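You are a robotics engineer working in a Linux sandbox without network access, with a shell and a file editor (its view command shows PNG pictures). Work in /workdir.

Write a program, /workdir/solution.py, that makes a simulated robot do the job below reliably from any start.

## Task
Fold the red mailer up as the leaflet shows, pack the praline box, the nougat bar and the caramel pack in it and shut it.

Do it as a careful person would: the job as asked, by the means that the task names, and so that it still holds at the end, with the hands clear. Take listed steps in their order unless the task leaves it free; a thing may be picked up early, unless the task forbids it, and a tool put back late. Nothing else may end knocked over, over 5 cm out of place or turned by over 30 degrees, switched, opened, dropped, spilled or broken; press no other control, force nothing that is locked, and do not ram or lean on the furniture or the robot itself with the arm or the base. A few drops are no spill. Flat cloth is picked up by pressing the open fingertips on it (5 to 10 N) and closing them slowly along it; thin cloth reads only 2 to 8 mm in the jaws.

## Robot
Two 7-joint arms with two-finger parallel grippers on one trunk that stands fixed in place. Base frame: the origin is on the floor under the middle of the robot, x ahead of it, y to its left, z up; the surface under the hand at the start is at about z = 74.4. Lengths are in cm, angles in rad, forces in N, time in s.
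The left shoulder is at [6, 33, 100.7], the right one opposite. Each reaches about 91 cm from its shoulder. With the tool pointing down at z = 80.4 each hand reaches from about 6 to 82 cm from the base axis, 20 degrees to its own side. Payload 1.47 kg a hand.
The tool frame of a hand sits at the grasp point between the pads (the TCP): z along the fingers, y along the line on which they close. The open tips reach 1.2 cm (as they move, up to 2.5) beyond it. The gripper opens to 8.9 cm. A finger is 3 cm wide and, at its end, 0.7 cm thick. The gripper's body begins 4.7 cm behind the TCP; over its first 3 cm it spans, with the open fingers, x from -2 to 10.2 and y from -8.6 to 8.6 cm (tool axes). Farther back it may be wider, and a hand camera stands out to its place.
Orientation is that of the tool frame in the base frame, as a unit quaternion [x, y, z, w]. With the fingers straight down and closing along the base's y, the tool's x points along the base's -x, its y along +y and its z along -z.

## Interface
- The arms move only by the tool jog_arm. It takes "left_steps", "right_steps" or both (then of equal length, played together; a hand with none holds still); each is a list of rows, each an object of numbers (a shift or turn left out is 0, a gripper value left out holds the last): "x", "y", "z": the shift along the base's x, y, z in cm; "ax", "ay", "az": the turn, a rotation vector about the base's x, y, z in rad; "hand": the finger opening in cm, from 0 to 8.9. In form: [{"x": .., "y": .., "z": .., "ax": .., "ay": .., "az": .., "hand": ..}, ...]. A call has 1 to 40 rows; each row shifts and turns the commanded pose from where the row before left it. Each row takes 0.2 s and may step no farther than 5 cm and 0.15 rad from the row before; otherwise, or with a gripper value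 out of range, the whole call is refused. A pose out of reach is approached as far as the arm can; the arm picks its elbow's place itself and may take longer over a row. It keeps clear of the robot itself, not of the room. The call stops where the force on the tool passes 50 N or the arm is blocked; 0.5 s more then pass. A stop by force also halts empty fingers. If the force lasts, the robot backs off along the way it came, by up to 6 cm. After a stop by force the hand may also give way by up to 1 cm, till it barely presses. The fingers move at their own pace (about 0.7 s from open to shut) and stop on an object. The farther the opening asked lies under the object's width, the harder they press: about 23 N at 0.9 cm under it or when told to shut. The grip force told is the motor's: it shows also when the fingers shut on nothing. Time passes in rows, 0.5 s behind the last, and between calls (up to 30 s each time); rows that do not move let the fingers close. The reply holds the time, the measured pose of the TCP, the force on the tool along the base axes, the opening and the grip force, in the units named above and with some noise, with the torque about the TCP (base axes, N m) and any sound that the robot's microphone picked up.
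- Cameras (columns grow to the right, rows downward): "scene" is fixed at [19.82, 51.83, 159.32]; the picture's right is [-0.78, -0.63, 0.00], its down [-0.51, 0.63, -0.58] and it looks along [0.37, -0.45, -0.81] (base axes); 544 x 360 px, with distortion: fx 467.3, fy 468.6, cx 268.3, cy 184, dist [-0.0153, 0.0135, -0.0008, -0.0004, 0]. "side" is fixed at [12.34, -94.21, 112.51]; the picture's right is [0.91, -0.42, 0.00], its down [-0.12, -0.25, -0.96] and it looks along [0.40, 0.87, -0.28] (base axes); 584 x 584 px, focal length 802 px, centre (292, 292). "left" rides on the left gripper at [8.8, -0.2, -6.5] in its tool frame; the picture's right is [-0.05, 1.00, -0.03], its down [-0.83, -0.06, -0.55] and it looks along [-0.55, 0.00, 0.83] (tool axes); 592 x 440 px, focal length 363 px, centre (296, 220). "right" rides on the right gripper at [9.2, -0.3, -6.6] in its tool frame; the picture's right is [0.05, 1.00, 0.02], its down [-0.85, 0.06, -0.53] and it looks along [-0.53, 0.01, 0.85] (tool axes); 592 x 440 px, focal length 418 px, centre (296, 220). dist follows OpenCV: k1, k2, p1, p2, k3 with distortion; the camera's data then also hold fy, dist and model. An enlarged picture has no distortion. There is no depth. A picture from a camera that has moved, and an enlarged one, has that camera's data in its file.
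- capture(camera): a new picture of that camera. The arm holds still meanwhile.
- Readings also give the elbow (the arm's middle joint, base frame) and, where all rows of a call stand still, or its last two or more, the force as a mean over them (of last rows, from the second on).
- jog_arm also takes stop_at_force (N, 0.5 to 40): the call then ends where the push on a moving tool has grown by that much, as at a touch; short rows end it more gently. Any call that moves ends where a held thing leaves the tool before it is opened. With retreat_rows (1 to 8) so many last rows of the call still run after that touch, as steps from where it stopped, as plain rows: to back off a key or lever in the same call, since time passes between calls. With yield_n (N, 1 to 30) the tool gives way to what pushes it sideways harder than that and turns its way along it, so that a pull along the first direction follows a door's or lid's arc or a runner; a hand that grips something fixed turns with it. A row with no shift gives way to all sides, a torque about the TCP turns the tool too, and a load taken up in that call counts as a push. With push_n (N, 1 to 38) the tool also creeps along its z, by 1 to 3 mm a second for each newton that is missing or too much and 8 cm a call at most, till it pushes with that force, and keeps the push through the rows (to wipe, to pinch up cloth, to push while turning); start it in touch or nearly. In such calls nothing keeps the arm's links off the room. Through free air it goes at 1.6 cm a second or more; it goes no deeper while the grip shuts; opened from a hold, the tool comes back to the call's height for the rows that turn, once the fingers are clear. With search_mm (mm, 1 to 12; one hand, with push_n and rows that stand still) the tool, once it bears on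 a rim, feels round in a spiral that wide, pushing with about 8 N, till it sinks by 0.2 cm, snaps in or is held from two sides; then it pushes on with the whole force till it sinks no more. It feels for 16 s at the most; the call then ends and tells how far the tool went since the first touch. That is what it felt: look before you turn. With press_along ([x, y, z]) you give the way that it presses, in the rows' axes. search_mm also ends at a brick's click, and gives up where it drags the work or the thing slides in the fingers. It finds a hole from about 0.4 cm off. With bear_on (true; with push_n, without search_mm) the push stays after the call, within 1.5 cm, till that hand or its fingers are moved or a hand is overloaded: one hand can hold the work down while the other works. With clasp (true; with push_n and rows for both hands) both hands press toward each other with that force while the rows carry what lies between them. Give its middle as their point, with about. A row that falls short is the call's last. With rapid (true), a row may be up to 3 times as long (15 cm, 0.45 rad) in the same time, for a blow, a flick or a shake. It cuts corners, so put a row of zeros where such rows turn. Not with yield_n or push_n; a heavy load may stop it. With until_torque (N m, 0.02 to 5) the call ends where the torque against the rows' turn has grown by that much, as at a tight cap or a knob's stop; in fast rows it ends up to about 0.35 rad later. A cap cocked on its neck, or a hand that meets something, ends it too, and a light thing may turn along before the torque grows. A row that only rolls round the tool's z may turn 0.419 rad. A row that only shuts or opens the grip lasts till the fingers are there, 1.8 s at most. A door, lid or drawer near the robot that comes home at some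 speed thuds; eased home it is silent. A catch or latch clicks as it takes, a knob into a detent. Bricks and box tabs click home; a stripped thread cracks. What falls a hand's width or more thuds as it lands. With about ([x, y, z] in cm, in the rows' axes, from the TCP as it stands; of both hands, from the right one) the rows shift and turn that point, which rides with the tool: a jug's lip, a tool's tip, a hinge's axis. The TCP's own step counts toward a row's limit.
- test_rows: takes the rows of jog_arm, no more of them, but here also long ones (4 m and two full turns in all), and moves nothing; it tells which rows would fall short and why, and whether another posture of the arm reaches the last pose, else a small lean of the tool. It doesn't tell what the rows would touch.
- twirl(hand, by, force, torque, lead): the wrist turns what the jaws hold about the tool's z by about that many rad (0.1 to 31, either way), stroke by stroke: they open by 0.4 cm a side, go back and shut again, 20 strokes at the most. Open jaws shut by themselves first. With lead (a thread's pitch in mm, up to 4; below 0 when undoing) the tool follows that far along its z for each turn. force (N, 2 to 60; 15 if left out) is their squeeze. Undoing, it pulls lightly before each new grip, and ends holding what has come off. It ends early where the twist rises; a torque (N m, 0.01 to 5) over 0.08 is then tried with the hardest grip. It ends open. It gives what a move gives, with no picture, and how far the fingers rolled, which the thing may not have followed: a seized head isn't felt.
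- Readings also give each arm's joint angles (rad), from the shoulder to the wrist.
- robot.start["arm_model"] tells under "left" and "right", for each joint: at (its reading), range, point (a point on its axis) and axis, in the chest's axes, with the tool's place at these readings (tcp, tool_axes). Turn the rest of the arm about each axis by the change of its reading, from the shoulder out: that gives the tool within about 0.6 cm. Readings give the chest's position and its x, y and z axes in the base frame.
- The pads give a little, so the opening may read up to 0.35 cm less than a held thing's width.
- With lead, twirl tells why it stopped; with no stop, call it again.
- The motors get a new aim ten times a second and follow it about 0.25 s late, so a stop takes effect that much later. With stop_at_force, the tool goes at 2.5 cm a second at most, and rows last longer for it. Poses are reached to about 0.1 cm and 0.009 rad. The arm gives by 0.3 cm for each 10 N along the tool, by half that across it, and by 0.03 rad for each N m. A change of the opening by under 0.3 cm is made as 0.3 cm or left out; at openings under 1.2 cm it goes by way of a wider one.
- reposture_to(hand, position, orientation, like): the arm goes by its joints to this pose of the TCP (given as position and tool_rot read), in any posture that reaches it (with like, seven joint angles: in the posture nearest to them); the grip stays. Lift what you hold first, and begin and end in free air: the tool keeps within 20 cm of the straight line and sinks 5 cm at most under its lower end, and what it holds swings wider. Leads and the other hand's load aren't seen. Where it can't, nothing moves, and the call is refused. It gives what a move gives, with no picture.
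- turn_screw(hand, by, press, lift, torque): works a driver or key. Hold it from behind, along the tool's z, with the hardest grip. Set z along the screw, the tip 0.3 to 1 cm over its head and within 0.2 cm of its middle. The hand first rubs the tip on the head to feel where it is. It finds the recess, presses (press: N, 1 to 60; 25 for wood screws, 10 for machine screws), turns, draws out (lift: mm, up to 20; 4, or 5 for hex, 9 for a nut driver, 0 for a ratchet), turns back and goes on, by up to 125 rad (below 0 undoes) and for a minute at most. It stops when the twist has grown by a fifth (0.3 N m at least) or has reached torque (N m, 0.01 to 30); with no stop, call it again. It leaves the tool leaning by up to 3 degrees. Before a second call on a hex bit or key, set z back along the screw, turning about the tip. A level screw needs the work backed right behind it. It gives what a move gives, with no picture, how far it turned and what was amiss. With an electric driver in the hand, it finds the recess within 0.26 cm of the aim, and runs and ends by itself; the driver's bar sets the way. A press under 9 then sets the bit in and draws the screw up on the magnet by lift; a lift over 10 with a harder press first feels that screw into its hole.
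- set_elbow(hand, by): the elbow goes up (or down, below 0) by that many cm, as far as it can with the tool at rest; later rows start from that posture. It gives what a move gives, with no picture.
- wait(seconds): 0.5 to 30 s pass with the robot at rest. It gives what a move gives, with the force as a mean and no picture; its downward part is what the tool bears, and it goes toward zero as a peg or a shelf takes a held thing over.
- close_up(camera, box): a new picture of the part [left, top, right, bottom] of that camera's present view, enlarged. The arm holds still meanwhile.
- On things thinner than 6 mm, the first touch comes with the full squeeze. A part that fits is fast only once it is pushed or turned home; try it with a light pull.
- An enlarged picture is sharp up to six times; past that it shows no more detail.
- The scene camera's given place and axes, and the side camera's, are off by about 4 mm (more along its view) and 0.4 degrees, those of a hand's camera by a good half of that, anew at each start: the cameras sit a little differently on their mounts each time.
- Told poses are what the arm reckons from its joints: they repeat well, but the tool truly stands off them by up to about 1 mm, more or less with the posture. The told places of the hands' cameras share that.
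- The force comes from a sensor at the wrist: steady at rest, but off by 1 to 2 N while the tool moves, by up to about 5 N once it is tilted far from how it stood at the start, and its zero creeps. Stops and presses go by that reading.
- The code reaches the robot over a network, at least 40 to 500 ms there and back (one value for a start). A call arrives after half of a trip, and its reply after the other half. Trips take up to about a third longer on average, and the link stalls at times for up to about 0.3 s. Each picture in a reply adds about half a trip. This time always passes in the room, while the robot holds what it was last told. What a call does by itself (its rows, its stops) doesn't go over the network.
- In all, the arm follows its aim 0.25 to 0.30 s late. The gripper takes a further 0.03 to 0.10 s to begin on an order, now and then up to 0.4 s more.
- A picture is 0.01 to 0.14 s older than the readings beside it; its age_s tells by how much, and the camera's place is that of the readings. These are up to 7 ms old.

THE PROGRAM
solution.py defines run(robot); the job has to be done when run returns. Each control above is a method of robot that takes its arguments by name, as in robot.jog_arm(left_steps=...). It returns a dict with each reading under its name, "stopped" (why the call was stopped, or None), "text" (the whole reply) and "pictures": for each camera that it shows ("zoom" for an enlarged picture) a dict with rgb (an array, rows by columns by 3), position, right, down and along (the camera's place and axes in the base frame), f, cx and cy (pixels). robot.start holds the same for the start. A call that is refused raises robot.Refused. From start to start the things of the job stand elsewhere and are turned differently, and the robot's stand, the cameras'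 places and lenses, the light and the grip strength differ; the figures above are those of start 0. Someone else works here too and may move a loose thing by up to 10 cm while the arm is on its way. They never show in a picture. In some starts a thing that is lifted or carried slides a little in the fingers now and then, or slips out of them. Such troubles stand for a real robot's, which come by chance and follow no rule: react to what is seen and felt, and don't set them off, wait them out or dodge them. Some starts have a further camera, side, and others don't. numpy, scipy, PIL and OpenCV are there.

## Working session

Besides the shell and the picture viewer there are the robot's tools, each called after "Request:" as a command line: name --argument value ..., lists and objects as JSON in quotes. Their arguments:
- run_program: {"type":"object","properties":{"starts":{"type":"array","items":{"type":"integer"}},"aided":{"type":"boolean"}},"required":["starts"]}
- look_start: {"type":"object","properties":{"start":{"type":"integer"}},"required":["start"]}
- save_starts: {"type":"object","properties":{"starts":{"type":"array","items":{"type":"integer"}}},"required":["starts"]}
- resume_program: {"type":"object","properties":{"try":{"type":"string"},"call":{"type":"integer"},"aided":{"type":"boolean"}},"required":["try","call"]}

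Start 0 reads:
t: 0.0
left_position: [38.93, 4.27, 108.53]
left_tool_rot: [0.0, 1.0, 0.0, 0.001]
left_wrist_force: [0.0, 0.0, 0.0]
left_ft_torque: [0.0, 0.0, 0.0]
left_width: 8.88
left_finger_force: 0.0
left_joint angles: [0.66, -0.141, 0.052, 1.855, 0.007, 1.426, -2.431]
left_elbow: [6.71, 32.11, 130.4]
right_position: [40.09, -40.83, 105.69]
right_tool_rot: [-0.001, 1.0, 0.0, -0.001]
right_wrist_force: [0.0, 0.0, 0.0]
right_ft_torque: [0.0, 0.0, 0.0]
right_width: 8.88
right_finger_force: 0.0
right_joint angles: [-1.133, -0.607, 0.679, 2.189, 0.368, 1.457, 2.548]
right_elbow: [3.29, -19.49, 127.11]
chest position: [-0.0, -0.01, 100.69]
chest axes: [[1.0, 0.0003, 0.0], [-0.0003, 1.0, 0.0], [0.0, 0.0, 1.0]]
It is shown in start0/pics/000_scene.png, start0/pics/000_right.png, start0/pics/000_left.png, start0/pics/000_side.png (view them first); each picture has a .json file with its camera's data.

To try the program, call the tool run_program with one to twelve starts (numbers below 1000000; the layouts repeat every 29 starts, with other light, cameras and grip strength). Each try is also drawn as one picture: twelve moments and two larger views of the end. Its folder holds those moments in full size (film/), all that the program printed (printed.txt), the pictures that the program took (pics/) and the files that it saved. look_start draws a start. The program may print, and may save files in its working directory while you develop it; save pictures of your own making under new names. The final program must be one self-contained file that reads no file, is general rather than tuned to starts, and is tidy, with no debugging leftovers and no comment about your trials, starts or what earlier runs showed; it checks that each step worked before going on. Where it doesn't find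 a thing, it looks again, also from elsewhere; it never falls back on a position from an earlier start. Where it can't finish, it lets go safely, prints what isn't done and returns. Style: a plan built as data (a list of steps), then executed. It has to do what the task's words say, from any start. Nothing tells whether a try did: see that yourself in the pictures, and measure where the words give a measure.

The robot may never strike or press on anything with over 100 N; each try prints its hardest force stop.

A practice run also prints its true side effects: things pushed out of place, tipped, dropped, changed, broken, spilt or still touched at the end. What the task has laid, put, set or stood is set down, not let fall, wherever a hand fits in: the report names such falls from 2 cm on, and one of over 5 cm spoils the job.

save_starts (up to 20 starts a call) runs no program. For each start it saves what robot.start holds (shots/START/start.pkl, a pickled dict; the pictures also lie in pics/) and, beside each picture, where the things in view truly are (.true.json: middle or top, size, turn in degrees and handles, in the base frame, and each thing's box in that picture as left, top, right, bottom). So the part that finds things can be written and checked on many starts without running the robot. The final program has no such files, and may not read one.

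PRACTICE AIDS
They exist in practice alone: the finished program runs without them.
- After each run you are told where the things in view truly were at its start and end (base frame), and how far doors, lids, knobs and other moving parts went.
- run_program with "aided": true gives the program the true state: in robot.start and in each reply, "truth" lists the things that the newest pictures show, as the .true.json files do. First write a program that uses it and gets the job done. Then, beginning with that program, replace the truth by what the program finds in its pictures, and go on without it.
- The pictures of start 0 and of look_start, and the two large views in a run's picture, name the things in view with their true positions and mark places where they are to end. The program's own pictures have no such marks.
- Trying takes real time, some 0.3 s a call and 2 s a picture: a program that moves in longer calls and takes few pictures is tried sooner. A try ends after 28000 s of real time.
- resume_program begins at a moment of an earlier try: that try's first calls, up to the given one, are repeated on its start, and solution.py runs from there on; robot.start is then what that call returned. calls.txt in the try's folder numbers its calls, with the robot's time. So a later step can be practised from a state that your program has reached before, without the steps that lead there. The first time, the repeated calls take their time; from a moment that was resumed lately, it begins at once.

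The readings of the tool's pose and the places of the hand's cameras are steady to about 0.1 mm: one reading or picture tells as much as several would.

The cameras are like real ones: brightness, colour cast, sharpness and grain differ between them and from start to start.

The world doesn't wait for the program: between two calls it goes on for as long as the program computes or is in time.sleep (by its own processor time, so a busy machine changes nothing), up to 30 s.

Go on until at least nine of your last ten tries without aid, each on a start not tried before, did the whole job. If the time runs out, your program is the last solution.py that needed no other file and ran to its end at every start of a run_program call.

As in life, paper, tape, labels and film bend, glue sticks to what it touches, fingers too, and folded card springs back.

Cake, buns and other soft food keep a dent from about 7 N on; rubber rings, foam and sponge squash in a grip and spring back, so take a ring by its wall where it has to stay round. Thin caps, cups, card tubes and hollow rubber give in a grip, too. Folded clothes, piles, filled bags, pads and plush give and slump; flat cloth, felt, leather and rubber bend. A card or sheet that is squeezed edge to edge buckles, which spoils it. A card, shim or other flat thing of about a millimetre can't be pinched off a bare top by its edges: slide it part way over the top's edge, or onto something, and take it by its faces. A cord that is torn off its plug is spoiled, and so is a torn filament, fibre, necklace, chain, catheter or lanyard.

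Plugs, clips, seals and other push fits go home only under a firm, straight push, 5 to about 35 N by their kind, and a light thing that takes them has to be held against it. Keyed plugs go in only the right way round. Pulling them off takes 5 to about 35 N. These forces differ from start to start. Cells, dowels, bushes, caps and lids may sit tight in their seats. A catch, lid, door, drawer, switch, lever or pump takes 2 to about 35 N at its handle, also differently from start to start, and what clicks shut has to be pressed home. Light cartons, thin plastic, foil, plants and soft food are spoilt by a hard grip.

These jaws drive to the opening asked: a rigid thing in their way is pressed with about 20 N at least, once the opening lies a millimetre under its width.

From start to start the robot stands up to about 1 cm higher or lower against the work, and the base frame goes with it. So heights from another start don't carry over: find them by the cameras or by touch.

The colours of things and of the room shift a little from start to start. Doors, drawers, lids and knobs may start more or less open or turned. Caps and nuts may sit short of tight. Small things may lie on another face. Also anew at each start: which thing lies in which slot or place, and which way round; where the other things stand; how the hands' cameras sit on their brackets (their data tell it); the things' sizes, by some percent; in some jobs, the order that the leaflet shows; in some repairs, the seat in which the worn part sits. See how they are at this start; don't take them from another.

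```bash
cd /workdir; ls -laR . | head -50; for f in start0/pics/*.json; do echo $f; cat $f; echo; done; nproc; free -g; python3 -c "import cv2, scipy, numpy; print(cv2.__version__, scipy.__version__, numpy.__version__)"; pip list 2>/dev/null
```

```text
.:
total 16
drwxr-xr-x  4 agent agent 4096 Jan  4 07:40 .
drwxr-xr-x 22 root  root  4096 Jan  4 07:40 ..
drwxr-xr-x  2 agent agent 4096 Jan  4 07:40 pics
drwxr-xr-x  3 agent agent 4096 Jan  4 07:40 start0

./pics:
total 8
drwxr-xr-x 2 agent agent 4096 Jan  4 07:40 .
drwxr-xr-x 4 agent agent 4096 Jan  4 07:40 ..

./start0:
total 12
drwxr-xr-x 3 agent agent 4096 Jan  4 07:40 .
drwxr-xr-x 4 agent agent 4096 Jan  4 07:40 ..
drwxr-xr-x 2 agent agent 4096 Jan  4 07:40 pics

./start0/pics:
total 1520
drwxr-xr-x 2 agent agent   4096 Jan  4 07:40 .
drwxr-xr-x 3 agent agent   4096 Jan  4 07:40 ..
-rw-r--r-- 1 agent agent    194 Jan  1  1970 000_left.json
-rw-r--r-- 1 agent agent 343149 Jan  1  1970 000_left.png
-rw-r--r-- 1 agent agent    197 Jan  1  1970 000_right.json
-rw-r--r-- 1 agent agent 346594 Jan  1  1970 000_right.png
-rw-r--r-- 1 agent agent    276 Jan  1  1970 000_scene.json
-rw-r--r-- 1 agent agent 345002 Jan  1  1970 000_scene.png
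-rw-r--r-- 1 agent agent    196 Jan  1  1970 000_side.json
-rw-r--r-- 1 agent agent 487906 Jan  1  1970 000_side.png
start0/pics/000_left.json
{"position": [30.18, 4.16, 115.01], "right": [0.0549, 0.998, 0.0326], "down": [0.832, -0.0637, 0.5511], "along": [0.5521, -0.0032, -0.8338], "f": 363.2, "cx": 296.0, "cy": 220.0, "age_s": 0.042}
start0/pics/000_right.json
{"position": [30.87, -41.13, 112.29], "right": [-0.0552, 0.9982, -0.0233], "down": [0.8468, 0.0591, 0.5288], "along": [0.5292, 0.0095, -0.8484], "f": 418.1, "cx": 296.0, "cy": 220.0, "age_s": 0.04}
start0/pics/000_scene.json
{"position": [19.82, 51.83, 159.32], "right": [-0.7791, -0.627, 0.0], "down": [-0.5096, 0.6332, -0.5826], "along": [0.3653, -0.4539, -0.8128], "f": 467.3, "cx": 268.3, "cy": 184.0, "fy": 468.6, "dist": [-0.0153, 0.0135, -0.0008, -0.0004, 0], "model": "radial", "age_s": 0.044}
start0/pics/000_side.json
{"position": [12.34, -94.21, 112.51], "right": [0.9068, -0.4216, 0.0], "down": [-0.1179, -0.2536, -0.9601], "along": [0.4048, 0.8706, -0.2796], "f": 802.3, "cx": 292.0, "cy": 292.0, "age_s": 0.04}
2
               total        used        free      shared  buff/cache   available
Mem:               3           0           3           0           0           3
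Swap:              0           0           0
4.12.0 1.16.1 2.3.5
```

View /workdir/start0/pics/000_scene.png

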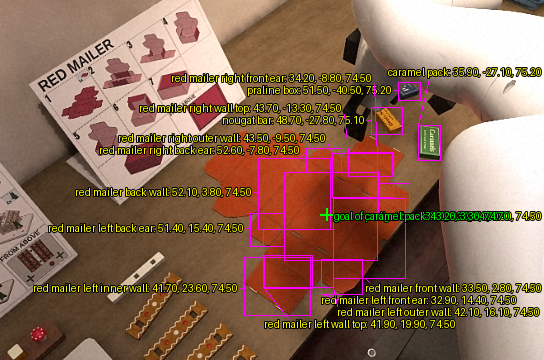

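View /workdir/start0/pics/000_right.png

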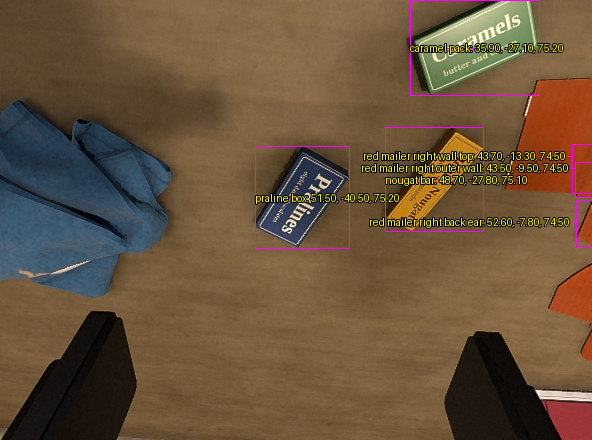

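View /workdir/start0/pics/000_left.png

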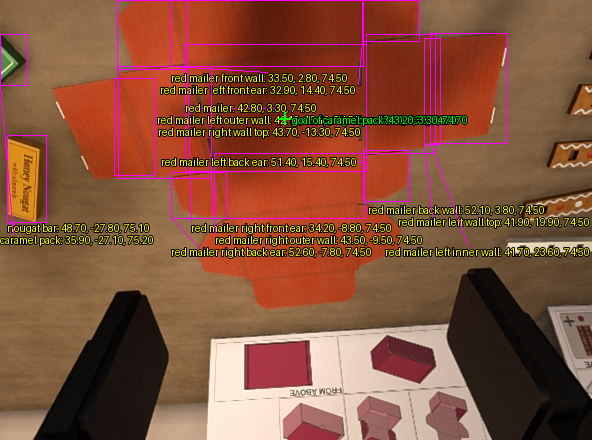

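View /workdir/start0/pics/000_side.png

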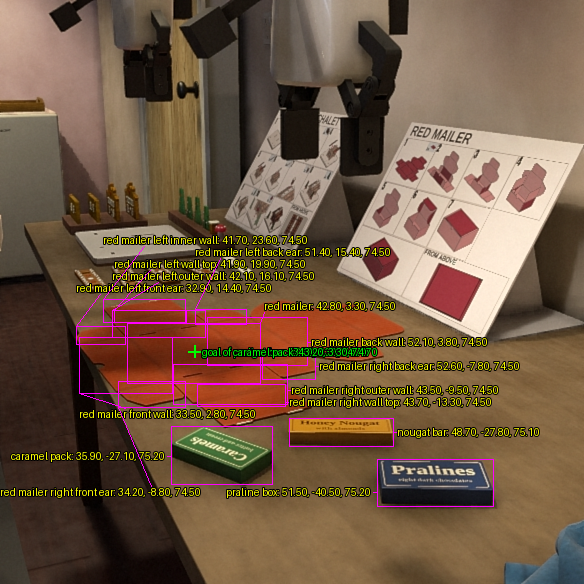

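Request:
save_starts --starts '[0,1,2,3,4,5,6,7,8,9,10,11,12,13,14]'

```text
shots/0: start.pkl, pics/000_scene.true.json, pics/000_right.true.json, pics/000_left.true.json, pics/000_side.true.json
shots/1: start.pkl, pics/000_scene.true.json, pics/000_right.true.json, pics/000_left.true.json, pics/000_side.true.json
shots/2: start.pkl, pics/000_scene.true.json, pics/000_right.true.json, pics/000_left.true.json, pics/000_side.true.json
shots/3: start.pkl, pics/000_scene.true.json, pics/000_right.true.json, pics/000_left.true.json, pics/000_side.true.json
shots/4: start.pkl, pics/000_scene.true.json, pics/000_right.true.json, pics/000_left.true.json, pics/000_side.true.json
shots/5: start.pkl, pics/000_scene.true.json, pics/000_right.true.json, pics/000_left.true.json, pics/000_side.true.json
shots/6: start.pkl, pics/000_scene.true.json, pics/000_right.true.json, pics/000_left.true.json, pics/000_side.true.json
shots/7: start.pkl, pics/000_scene.true.json, pics/000_right.true.json, pics/000_left.true.json, pics/000_side.true.json
shots/8: start.pkl, pics/000_scene.true.json, pics/000_right.true.json, pics/000_left.true.json, pics/000_side.true.json
shots/9: start.pkl, pics/000_scene.true.json, pics/000_right.true.json, pics/000_left.true.json, pics/000_side.true.json
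shots/10: start.pkl, pics/000_scene.true.json, pics/000_right.true.json, pics/000_left.true.json, pics/000_side.true.json
shots/11: start.pkl, pics/000_scene.true.json, pics/000_right.true.json, pics/000_left.true.json, pics/000_side.true.json
shots/12: start.pkl, pics/000_scene.true.json, pics/000_right.true.json, pics/000_left.true.json, pics/000_side.true.json
shots/13: start.pkl, pics/000_scene.true.json, pics/000_right.true.json, pics/000_left.true.json, pics/000_side.true.json
shots/14: start.pkl, pics/000_scene.true.json, pics/000_right.true.json, pics/000_left.true.json, pics/000_side.true.json
```

```bash
cd /workdir; cat > solution.py <<'E'
from PIL import Image
def run(robot):
    print({k:(v if k not in('pictures',) else list(v)) for k,v in robot.start.items()})
    for i,(c,b) in enumerate([('side',[330,110,584,340]),('side',[385,130,485,230]),('side',[455,130,555,230]),('side',[360,180,485,290]),('scene',[25,0,235,190])]):
        r=robot.close_up(camera=c,box=b)
        print(r['text'])
        print({k:v for k,v in r['pictures']['zoom'].items() if k!='rgb'}, r['pictures']['zoom']['rgb'].shape)
E
```

```text
(no output)
```

Request:
run_program --starts '[0]' --aided true

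```text
start 0: the program ran to its end; ended at 2 s after 5 calls; force stops 0; side effects: none; picture: runs/002_start0/film.png
truly, at the start (base frame, cm): red mailer middle [42.8, 3.3, 74.5], turned -87.0 degrees; praline box middle [51.5, -40.5, 75.2], turned -27.0 degrees; red mailer inside top [43.2, 3.3, 74.7], turned -87.0 degrees; nougat bar middle [48.7, -27.8, 75.1], turned -26.0 degrees; caramel pack middle [35.9, -27.1, 75.2], turned 119.0 degrees; red mailer front wall middle [33.5, 2.8, 74.5], turned to 0.0 degrees (shut 90.0, open 0.0); red mailer left front ear middle [32.9, 14.4, 74.5], turned to -0.0 degrees (shut 90.0, open 0.0); red mailer left outer wall middle [42.1, 16.1, 74.5], turned to -0.0 degrees (shut 90.0, open 0.0); red mailer back wall middle [52.1, 3.8, 74.5], turned to -0.0 degrees (shut 90.0, open 0.0); red mailer right front ear middle [34.2, -8.8, 74.5], turned to -0.0 degrees (shut 90.0, open 0.0); red mailer right outer wall middle [43.5, -9.5, 74.5], turned to -0.0 degrees (shut 90.0, open 0.0); red mailer left wall top middle [41.9, 19.9, 74.5], turned to 0.0 degrees (shut 90.0, open 0.0); red mailer left back ear middle [51.4, 15.4, 74.5], turned to 0.0 degrees (shut 90.0, open 0.0); red mailer right wall top middle [43.7, -13.3, 74.5], turned to 0.0 degrees (shut 90.0, open 0.0); red mailer right back ear middle [52.6, -7.8, 74.5], turned to 0.0 degrees (shut 90.0, open 0.0); red mailer left inner wall middle [41.7, 23.6, 74.5], turned to 0.0 degrees (shut 90.0, open 0.0)
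truly, at the end (base frame, cm): red mailer middle [42.8, 3.3, 74.5], turned -87.0 degrees; praline box middle [51.5, -40.5, 75.2], turned -27.0 degrees; red mailer inside top [43.2, 3.3, 74.7], turned -87.0 degrees; nougat bar middle [48.7, -27.8, 75.1], turned -26.0 degrees; caramel pack middle [35.9, -27.1, 75.2], turned 119.0 degrees; red mailer front wall middle [33.5, 2.8, 74.5], turned to 0.0 degrees (shut 90.0, open 0.0); red mailer left front ear middle [32.9, 14.4, 74.5], turned to -0.0 degrees (shut 90.0, open 0.0); red mailer left outer wall middle [42.1, 16.1, 74.5], turned to -0.0 degrees (shut 90.0, open 0.0); red mailer back wall middle [52.1, 3.8, 74.5], turned to -0.0 degrees (shut 90.0, open 0.0); red mailer right front ear middle [34.2, -8.8, 74.5], turned to -0.0 degrees (shut 90.0, open 0.0); red mailer right outer wall middle [43.5, -9.5, 74.5], turned to -0.0 degrees (shut 90.0, open 0.0); red mailer left wall top middle [41.9, 19.9, 74.5], turned to 0.0 degrees (shut 90.0, open 0.0); red mailer left back ear middle [51.4, 15.4, 74.5], turned to 0.0 degrees (shut 90.0, open 0.0); red mailer right wall top middle [43.7, -13.3, 74.5], turned to 0.0 degrees (shut 90.0, open 0.0); red mailer right back ear middle [52.6, -7.8, 74.5], turned to 0.0 degrees (shut 90.0, open 0.0); red mailer left inner wall middle [41.7, 23.6, 74.5], turned to 0.0 degrees (shut 90.0, open 0.0)
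truly, parts that move: red mailer front wall turns from 90 (shut) to 0 (open) degrees: 0 at the start, 0 to 0 on the way, 0 at the end; red mailer left front ear turns from 90 (shut) to 0 (open) degrees: -0 at the start, -0 to -0 on the way, -0 at the end; red mailer left outer wall turns from 90 (shut) to 0 (open) degrees: -0 at the start, -0 to -0 on the way, -0 at the end; red mailer back wall turns from 90 (shut) to 0 (open) degrees: -0 at the start, -0 to -0 on the way, -0 at the end; red mailer right front ear turns from 90 (shut) to 0 (open) degrees: -0 at the start, -0 to -0 on the way, -0 at the end; red mailer right outer wall turns from 90 (shut) to 0 (open) degrees: -0 at the start, -0 to -0 on the way, -0 at the end; red mailer left wall top turns from 90 (shut) to 0 (open) degrees: 0 at the start, 0 to 0 on the way, 0 at the end; red mailer left back ear turns from 90 (shut) to 0 (open) degrees: 0 at the start, 0 to 0 on the way, 0 at the end
0075], [-0.7498, 0.6459, 0.1434], [0.6527, 0.7576, 0.0004], [-0.0012, 0.0005, 1.0]], 'slides': [False, False, False, False, False, False, False], 'tcp': [38.94, 4.27, 7.83], 'tool_axes': [[-1.0, 0.0006, -0.0012], [0.0006, 1.0, -0.0005], [0.0012, -0.0005, -1.0]]}, 'right': {'at': [-1.13307, -0.60772, 0.67911, 2.18864, 0.36861, 1.45805, 2.54836], 'range': [[-3.05433, 3.05433], [-2.02458, 2.05949], [-3.05433, 3.05433], [-0.05236, 3.15905], [-3.05433, 3.05433], [-1.65806, 3.10669], [-3.05433, 3.05433]], 'point': [[6.0, -33.0, 0.0], [6.0, -33.0, 0.0], [-1.09, -17.85, 24.06], [3.32, -19.49, 26.39], [33.8, -36.6, 29.68], [33.8, -36.6, 29.68], [40.1, -40.84, 19.97]], 'axis': [[0.0, 0.0, 1.0], [0.9057, 0.4239, 0.0], [-0.242, 0.5171, 0.821], [0.4861, 0.7969, -0.3586], [0.8247, -0.5541, -0.1135], [0.5577, 0.8301, -0.0007], [-0.0012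, 0.0, -1.0]], 'slides': [False, False, False, False, False, False, False], 'tcp': [40.08, -40.84, 4.99], 'tool_axes': [[-1.0, -0.0017, 0.0012], [-0.0017, 1.0, 0.0], [-0.0012, 0.0, -1.0]]}}}
2.30 times; it has an f, cx and cy of its own
{'position': array([ 12.34, -94.21, 112.51]), 'right': array([ 0.9068, -0.4216,  0.    ]), 'down': array([-0.1179, -0.2536, -0.9601]), 'along': array([ 0.4048,  0.8706, -0.2796]), 'f': 1844.6, 'cx': -87.4, 'cy': 446.0, 'age_s': 0.024} (584, 584, 3)
5.84 times; it has an f, cx and cy of its own
{'position': array([ 12.34, -94.21, 112.51]), 'right': array([ 0.9068, -0.4216,  0.    ]), 'down': array([-0.1179, -0.2536, -0.9601]), 'along': array([ 0.4048,  0.8706, -0.2796]), 'f': 4685.2, 'cx': -543.1, 'cy': 946.1, 'age_s': 0.019} (584, 584, 3)
5.84 times; it has an f, cx and cy of its own
{'position': array([ 12.34, -94.21, 112.51]), 'right': array([ 0.9068, -0.4216,  0.    ]), 'down': array([-0.1179, -0.2536, -0.9601]), 'along': array([ 0.4048,  0.8706, -0.2796]), 'f': 4685.2, 'cx': -951.9, 'cy': 946.1, 'age_s': 0.023} (584, 584, 3)
4.67 times; it has an f, cx and cy of its own
{'position': array([ 12.34, -94.21, 112.51]), 'right': array([ 0.9068, -0.4216,  0.    ]), 'down': array([-0.1179, -0.2536, -0.9601]), 'along': array([ 0.4048,  0.8706, -0.2796]), 'f': 3748.2, 'cx': -317.7, 'cy': 558.3, 'age_s': 0.027} (584, 584, 3)
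1.89 times; it has an f, cx and cy of its own
{'position': array([ 19.82,  51.83, 159.32]), 'right': array([-0.7791, -0.627 ,  0.    ]), 'down': array([-0.5096,  0.6332, -0.5826]), 'along': array([ 0.3653, -0.4539, -0.8128]), 'f': 881.4, 'cx': 529.3, 'cy': 346.8, 'age_s': 0.045} (358, 544, 3)
```

```bash
cd /workdir; ls -R runs | head -40; cat runs/002_start0/printed.txt | head -c 7000; echo; cat shots/0/pics/000_left.true.json | head -c 1500
```

```text
runs:
002_start0

runs/002_start0:
calls.txt
film
film.png
pics
printed.txt
solution.py

runs/002_start0/film:
00_0s.png
01_0s.png
02_0s.png
03_0s.png
04_0s.png
05_0s.png
06_2s.png
07_2s.png
08_2s.png
09_2s.png
10_2s.png
11_2s.png

runs/002_start0/pics:
000_left.json
000_left.png
000_right.json
000_right.png
000_scene.json
000_scene.png
000_side.json
000_side.png
001_zoom.json
001_zoom.png
002_zoom.json
002_zoom.png
003_zoom.json
003_zoom.png
{'stopped': None, 'text': 't: 0.0\nleft_position: [38.93, 4.27, 108.53]\nleft_tool_rot: [0.0, 1.0, 0.0, 0.001]\nleft_wrist_force: [0.0, 0.0, 0.0]\nleft_ft_torque: [0.0, 0.0, 0.0]\nleft_width: 8.88\nleft_finger_force: 0.0\nleft_joint angles: [0.66, -0.141, 0.052, 1.855, 0.007, 1.426, -2.431]\nleft_elbow: [6.71, 32.11, 130.4]\nright_position: [40.09, -40.83, 105.69]\nright_tool_rot: [-0.001, 1.0, 0.0, -0.001]\nright_wrist_force: [0.0, 0.0, 0.0]\nright_ft_torque: [0.0, 0.0, 0.0]\nright_width: 8.88\nright_finger_force: 0.0\nright_joint angles: [-1.133, -0.607, 0.679, 2.189, 0.368, 1.457, 2.548]\nright_elbow: [3.29, -19.49, 127.11]\nchest position: [-0.0, -0.01, 100.69]\nchest axes: [[1.0, 0.0003, 0.0], [-0.0003, 1.0, 0.0], [0.0, 0.0, 1.0]]', 't': 0.0, 'left_position': [38.93, 4.27, 108.53], 'left_tool_rot': [0.0, 1.0, 0.0, 0.001], 'left_wrist_force': [0.0, 0.0, 0.0], 'left_ft_torque':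 [0.0, 0.0, 0.0], 'left_width': 8.88, 'left_finger_force': 0.0, 'left_joint angles': [0.66, -0.141, 0.052, 1.855, 0.007, 1.426, -2.431], 'left_elbow': [6.71, 32.11, 130.4], 'right_position': [40.09, -40.83, 105.69], 'right_tool_rot': [-0.001, 1.0, 0.0, -0.001], 'right_wrist_force': [0.0, 0.0, 0.0], 'right_ft_torque': [0.0, 0.0, 0.0], 'right_width': 8.88, 'right_finger_force': 0.0, 'right_joint angles': [-1.133, -0.607, 0.679, 2.189, 0.368, 1.457, 2.548], 'right_elbow': [3.29, -19.49, 127.11], 'chest position': [-0.0, -0.01, 100.69], 'chest axes': [[1.0, 0.0003, 0.0], [-0.0003, 1.0, 0.0], [0.0, 0.0, 1.0]], 'truth': [{'name': 'red mailer', 'centre': [42.8, 3.3, 74.5], 'size': [18.6, 11.8, 0.3], 'yaw': -87.0, 'tilt': 0, 'foot_top_z': [74.4, 74.7]}, {'name': 'praline box', 'centre': [51.5, -40.5, 75.2], 'size': [9.8, 5.3, 1.7], 'yaw': -27.0, 'tilt': 0, 'foot_top_z': [74.4, 76.0]}, {'name': 'red mailer inside', 'top': [43.2, 3.3, 74.7], 'size': [14.2, 9.1], 'yaw': -87.0}, {'name': 'nougat bar', 'centre': [48.7, -27.8, 75.1], 'size': [10.6, 3.3, 1.5], 'yaw': -26.0, 'tilt': 0, 'foot_top_z': [74.4, 75.9]}, {'name': 'caramel pack', 'centre': [35.9, -27.1, 75.2], 'size': [8.9, 4.8, 1.6], 'yaw': 119.0, 'tilt': 0, 'foot_top_z': [74.4, 75.9]}, {'name': 'red mailer front wall', 'centre': [33.5, 2.8, 74.5], 'moves': 'turns', 'axis': [-0.05, 1.0, 0.0], 'pivot': [36.9, 3.0, 74.5], 'now': 0.0, 'shut_open': [90.0, 0.0]}, {'name': 'red mailer left front ear', 'centre': [32.9, 14.4, 74.5], 'handles': [[33.2, 16.5, 74.5]], 'moves': 'turns', 'axis': [1.0, 0.05, 0.0], 'pivot': [32.9, 11.8, 74.5], 'now': -0.0, 'shut_open': [90.0, 0.0]}, {'name': 'red mailer left outer wall', 'centre': [42.1, 16.1, 74.5], 'moves': 'turns', 'axis': [1.0, 0.05, 0.0], 'pivot': [42.3, 12.6, 74.5], 'now': -0.0, 'shut_open':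 [90.0, 0.0]}, {'name': 'red mailer back wall', 'centre': [52.1, 3.8, 74.5], 'moves': 'turns', 'axis': [0.05, -1.0, 0.0], 'pivot': [48.7, 3.6, 74.5], 'now': -0.0, 'shut_open': [90.0, 0.0]}, {'name': 'red mailer right front ear', 'centre': [34.2, -8.8, 74.5], 'handles': [[34.7, -10.8, 74.5]], 'moves': 'turns', 'axis': [-1.0, -0.05, 0.0], 'pivot': [33.8, -6.2, 74.5], 'now': -0.0, 'shut_open': [90.0, 0.0]}, {'name': 'red mailer right outer wall', 'centre': [43.5, -9.5, 74.5], 'moves': 'turns', 'axis': [-1.0, -0.05, 0.0], 'pivot': [43.3, -6.0, 74.5], 'now': -0.0, 'shut_open': [90.0, 0.0]}, {'name': 'red mailer left wall top', 'centre': [41.9, 19.9, 74.5], 'moves': 'turns', 'axis': [1.0, 0.05, 0.0], 'pivot': [41.9, 19.5, 74.5], 'now': 0.0, 'shut_open': [90.0, 0.0]}, {'name': 'red mailer left back ear', 'centre': [51.4, 15.4, 74.5], 'handles': [[50.9, 17.4, 74.5]], 'moves': 'turns', 'axis': [1.0, 0.05, 0.0], 'pivot': [51.7, 12.8, 74.5], 'now': 0.0, 'shut_open': [90.0, 0.0]}, {'name': 'red mailer right wall top', 'centre': [43.7, -13.3, 74.5], 'moves': 'turns', 'axis': [-1.0, -0.05, 0.0], 'pivot': [43.6, -12.9, 74.5], 'now': 0.0, 'shut_open': [90.0, 0.0]}, {'name': 'red mailer right back ear', 'centre': [52.6, -7.8, 74.5], 'handles': [[52.3, -9.9, 74.5]], 'moves': 'turns', 'axis': [-1.0, -0.05, 0.0], 'pivot': [52.7, -5.2, 74.5], 'now': 0.0, 'shut_open': [90.0, 0.0]}, {'name': 'red mailer left inner wall', 'centre': [41.7, 23.6, 74.5], 'handles': [[41.6, 26.2, 74.5]], 'moves': 'turns', 'axis': [1.0, 0.05, 0.0], 'pivot': [41.9, 20.2, 74.5], 'now': 0.0, 'shut_open': [90.0, 0.0]}], 'pictures': ['scene', 'right', 'left', 'side'], 'arm_model': {'left': {'at': [0.65956, -0.14137, 0.05306, 1.85598, 0.00716, 1.42576, -2.43107], 'range': [[-3.05433, 3.05433], [-2.02458, 2.05949], [-3.05433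, 3.05433], [-0.05236, 3.15905], [-3.05433, 3.05433], [-1.65806, 3.10669], [-3.05433, 3.05433]], 'point': [[6.0, 33.0, 0.0], [6.0, 33.0, 0.0], [2.74, 35.53, 29.01], [6.67, 32.13, 29.75], [33.15, 9.24, 32.5], [33.15, 9.24, 32.5], [38.92, 4.27, 22.81]], 'axis': [[0.0, 0.0, -1.0], [0.6128, 0.7903, 0.0], [0.1114, -0.0864, -0.99], [0.6534, 0.7569, 0.0075], [-0.7498, 0.6459, 0.1434], [0.6527, 0.7576, 0.0004], [-0.0012, 0.0005, 1.0]], 'slides': [False, False, False, False, False, False, False], 'tcp': [38.94, 4.27, 7.83], 'tool_axes': [[-1.0, 0.0006, -0.0012], [0.0006, 1.0, -0.0005], [0.0012, -0.0005, -1.0]]}, 'right': {'at': [-1.13307, -0.60772, 0.67911, 2.18864, 0.36861, 1.45805, 2.54836], 'range': [[-3.05433, 3.05433], [-2.02458, 2.05949], [-3.05433, 3.05433], [-0.05236, 3.15905], [-3.05433, 3.05433], [-1.65806, 3.10669], [-3.05433, 3.05433]], 'point': [[6.0, -33.0, 0.0], [6.0, -33.0, 0.0], [-1.09, -17.85, 24.06], [3.32, -19.49, 26.39], [33.8, -36.6, 29.68], [33.8, -36.6, 29.68], [40.1, -40.84, 19.97]], 'axis': [[0.0, 0.0, 1.0], [0.9057, 0.4239, 0.0], [-0.242, 0.5171, 0.821], [0.4861, 0.7969, -0.3586], [0.8247, -0.5541, -0.1135], [0.5577, 0.8301, -0.0007], [-0.0012, 0.0, -1.0]], 'slides': [False, False, False, False, False, False, False], 'tcp': [40.08, -40.84, 4.99], 'tool_axes': [[-1.0, -0.0017, 0.0012], [-0.0017, 1.0, 0.0], [-0.0012, 0.0, -1.0]]}}}
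2.30 times; it has an f, cx and cy of its own
{'position': array([ 12.34, -94.21, 112.51]), 'right': array([ 0.9068, -0.4216,  0.    ]), 'down': array([-0.1179, -0.2536, -0.9601]), 'along': array([ 0.4048,  0.8706, -0.2796]), 'f': 1844.6, 'cx': -87.4, 'cy': 446.0, 'age_s': 0.024} (584, 584, 3)
5.84 times; it has an f, cx and cy of its own
{'position': array([ 12.34, -94.21, 112.51]), 'right': array([ 0.9068, -0.4216,  0.    ]), 'down': array([-0.1179, -0.2536, -0.9601]), 'along': array([ 0.4048,  0.8706, -0.2796]), 'f': 4685.2, 'cx': -543.1, 'cy': 946.1, 'age_s': 0.019} (584, 584, 3)
5.84 times; it has an f, cx and cy of its own
{'position': array([ 12.34, -94.21, 112.51]), 'right': array([ 0.9068, -0.4216,  0.    ]), 'down': array([-0.1179, -0.2536, -0.9601]), 'along': array([ 0.4048,  0.8706, -0.2796]), 'f': 4685.2, 'cx': -951.9, 'cy': 946.1, 'age_s': 0.023} (584, 584, 3)
4.67 times; it has an f, cx and cy of its own
{'position': array([ 12.34, -94.21, 112.51]), 'right': array([ 0.9068, -0.4216,  0.    ]), 'down': array([-0.1179, -0.2536, -0.9601]), 'along': array([ 0.4048,  0.8706, -0.2796]), 'f': 3748.2, '
{"time_s": 0.0, "things": [{"name": "red mailer", "centre": [42.8, 3.3, 74.5], "size": [18.6, 11.8, 0.3], "yaw": -87.0, "tilt": 0, "foot_top_z": [74.4, 74.7], "box": [185, 44, 366, 171]}, {"name": "praline box", "centre": [51.5, -40.5, 75.2], "size": [9.8, 5.3, 1.7], "yaw": -27.0, "tilt": 0, "foot_top_z": [74.4, 76.0]}, {"name": "red mailer inside", "top": [43.2, 3.3, 74.7], "size": [14.2, 9.1], "yaw": -87.0}, {"name": "nougat bar", "centre": [48.7, -27.8, 75.1], "size": [10.6, 3.3, 1.5], "yaw": -26.0, "tilt": 0, "foot_top_z": [74.4, 75.9], "box": [7, 135, 46, 222]}, {"name": "caramel pack", "centre": [35.9, -27.1, 75.2], "size": [8.9, 4.8, 1.6], "yaw": 119.0, "tilt":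 0, "foot_top_z": [74.4, 75.9], "box": [0, 34, 27, 85]}, {"name": "red mailer front wall", "centre": [33.5, 2.8, 74.5], "moves": "turns", "axis": [-0.05, 1.0, 0.0], "pivot": [36.9, 3.0, 74.5], "now": 0.0, "shut_open": [90.0, 0.0], "box": [171, 0, 363, 66]}, {"name": "red mailer left front ear", "centre": [32.9, 14.4, 74.5], "handles": [[33.2, 16.5, 74.5]], "moves": "turns", "axis": [1.0, 0.05, 0.0], "pivot": [32.9, 11.8, 74.5], "now": -0.0, "shut_open": [90.0, 0.0], "box": [362, 0, 419, 41]}, {"name": "red mailer left outer wall", "centre": [42.1, 16.1, 74.5], "moves": "turns", "axis": [1.0, 0.05, 0.0], "pivot": [42.3, 12.6, 74.5], "now": -0.0, "shut_open": [90.0, 0.0], "box": [366, 34, 435, 153]}, {"name": "red mailer back wall", "centre": [52.1, 3.8, 74.5], "moves": "turns", "axis": [0.05, -1.0, 0.0], "pivot": 
```

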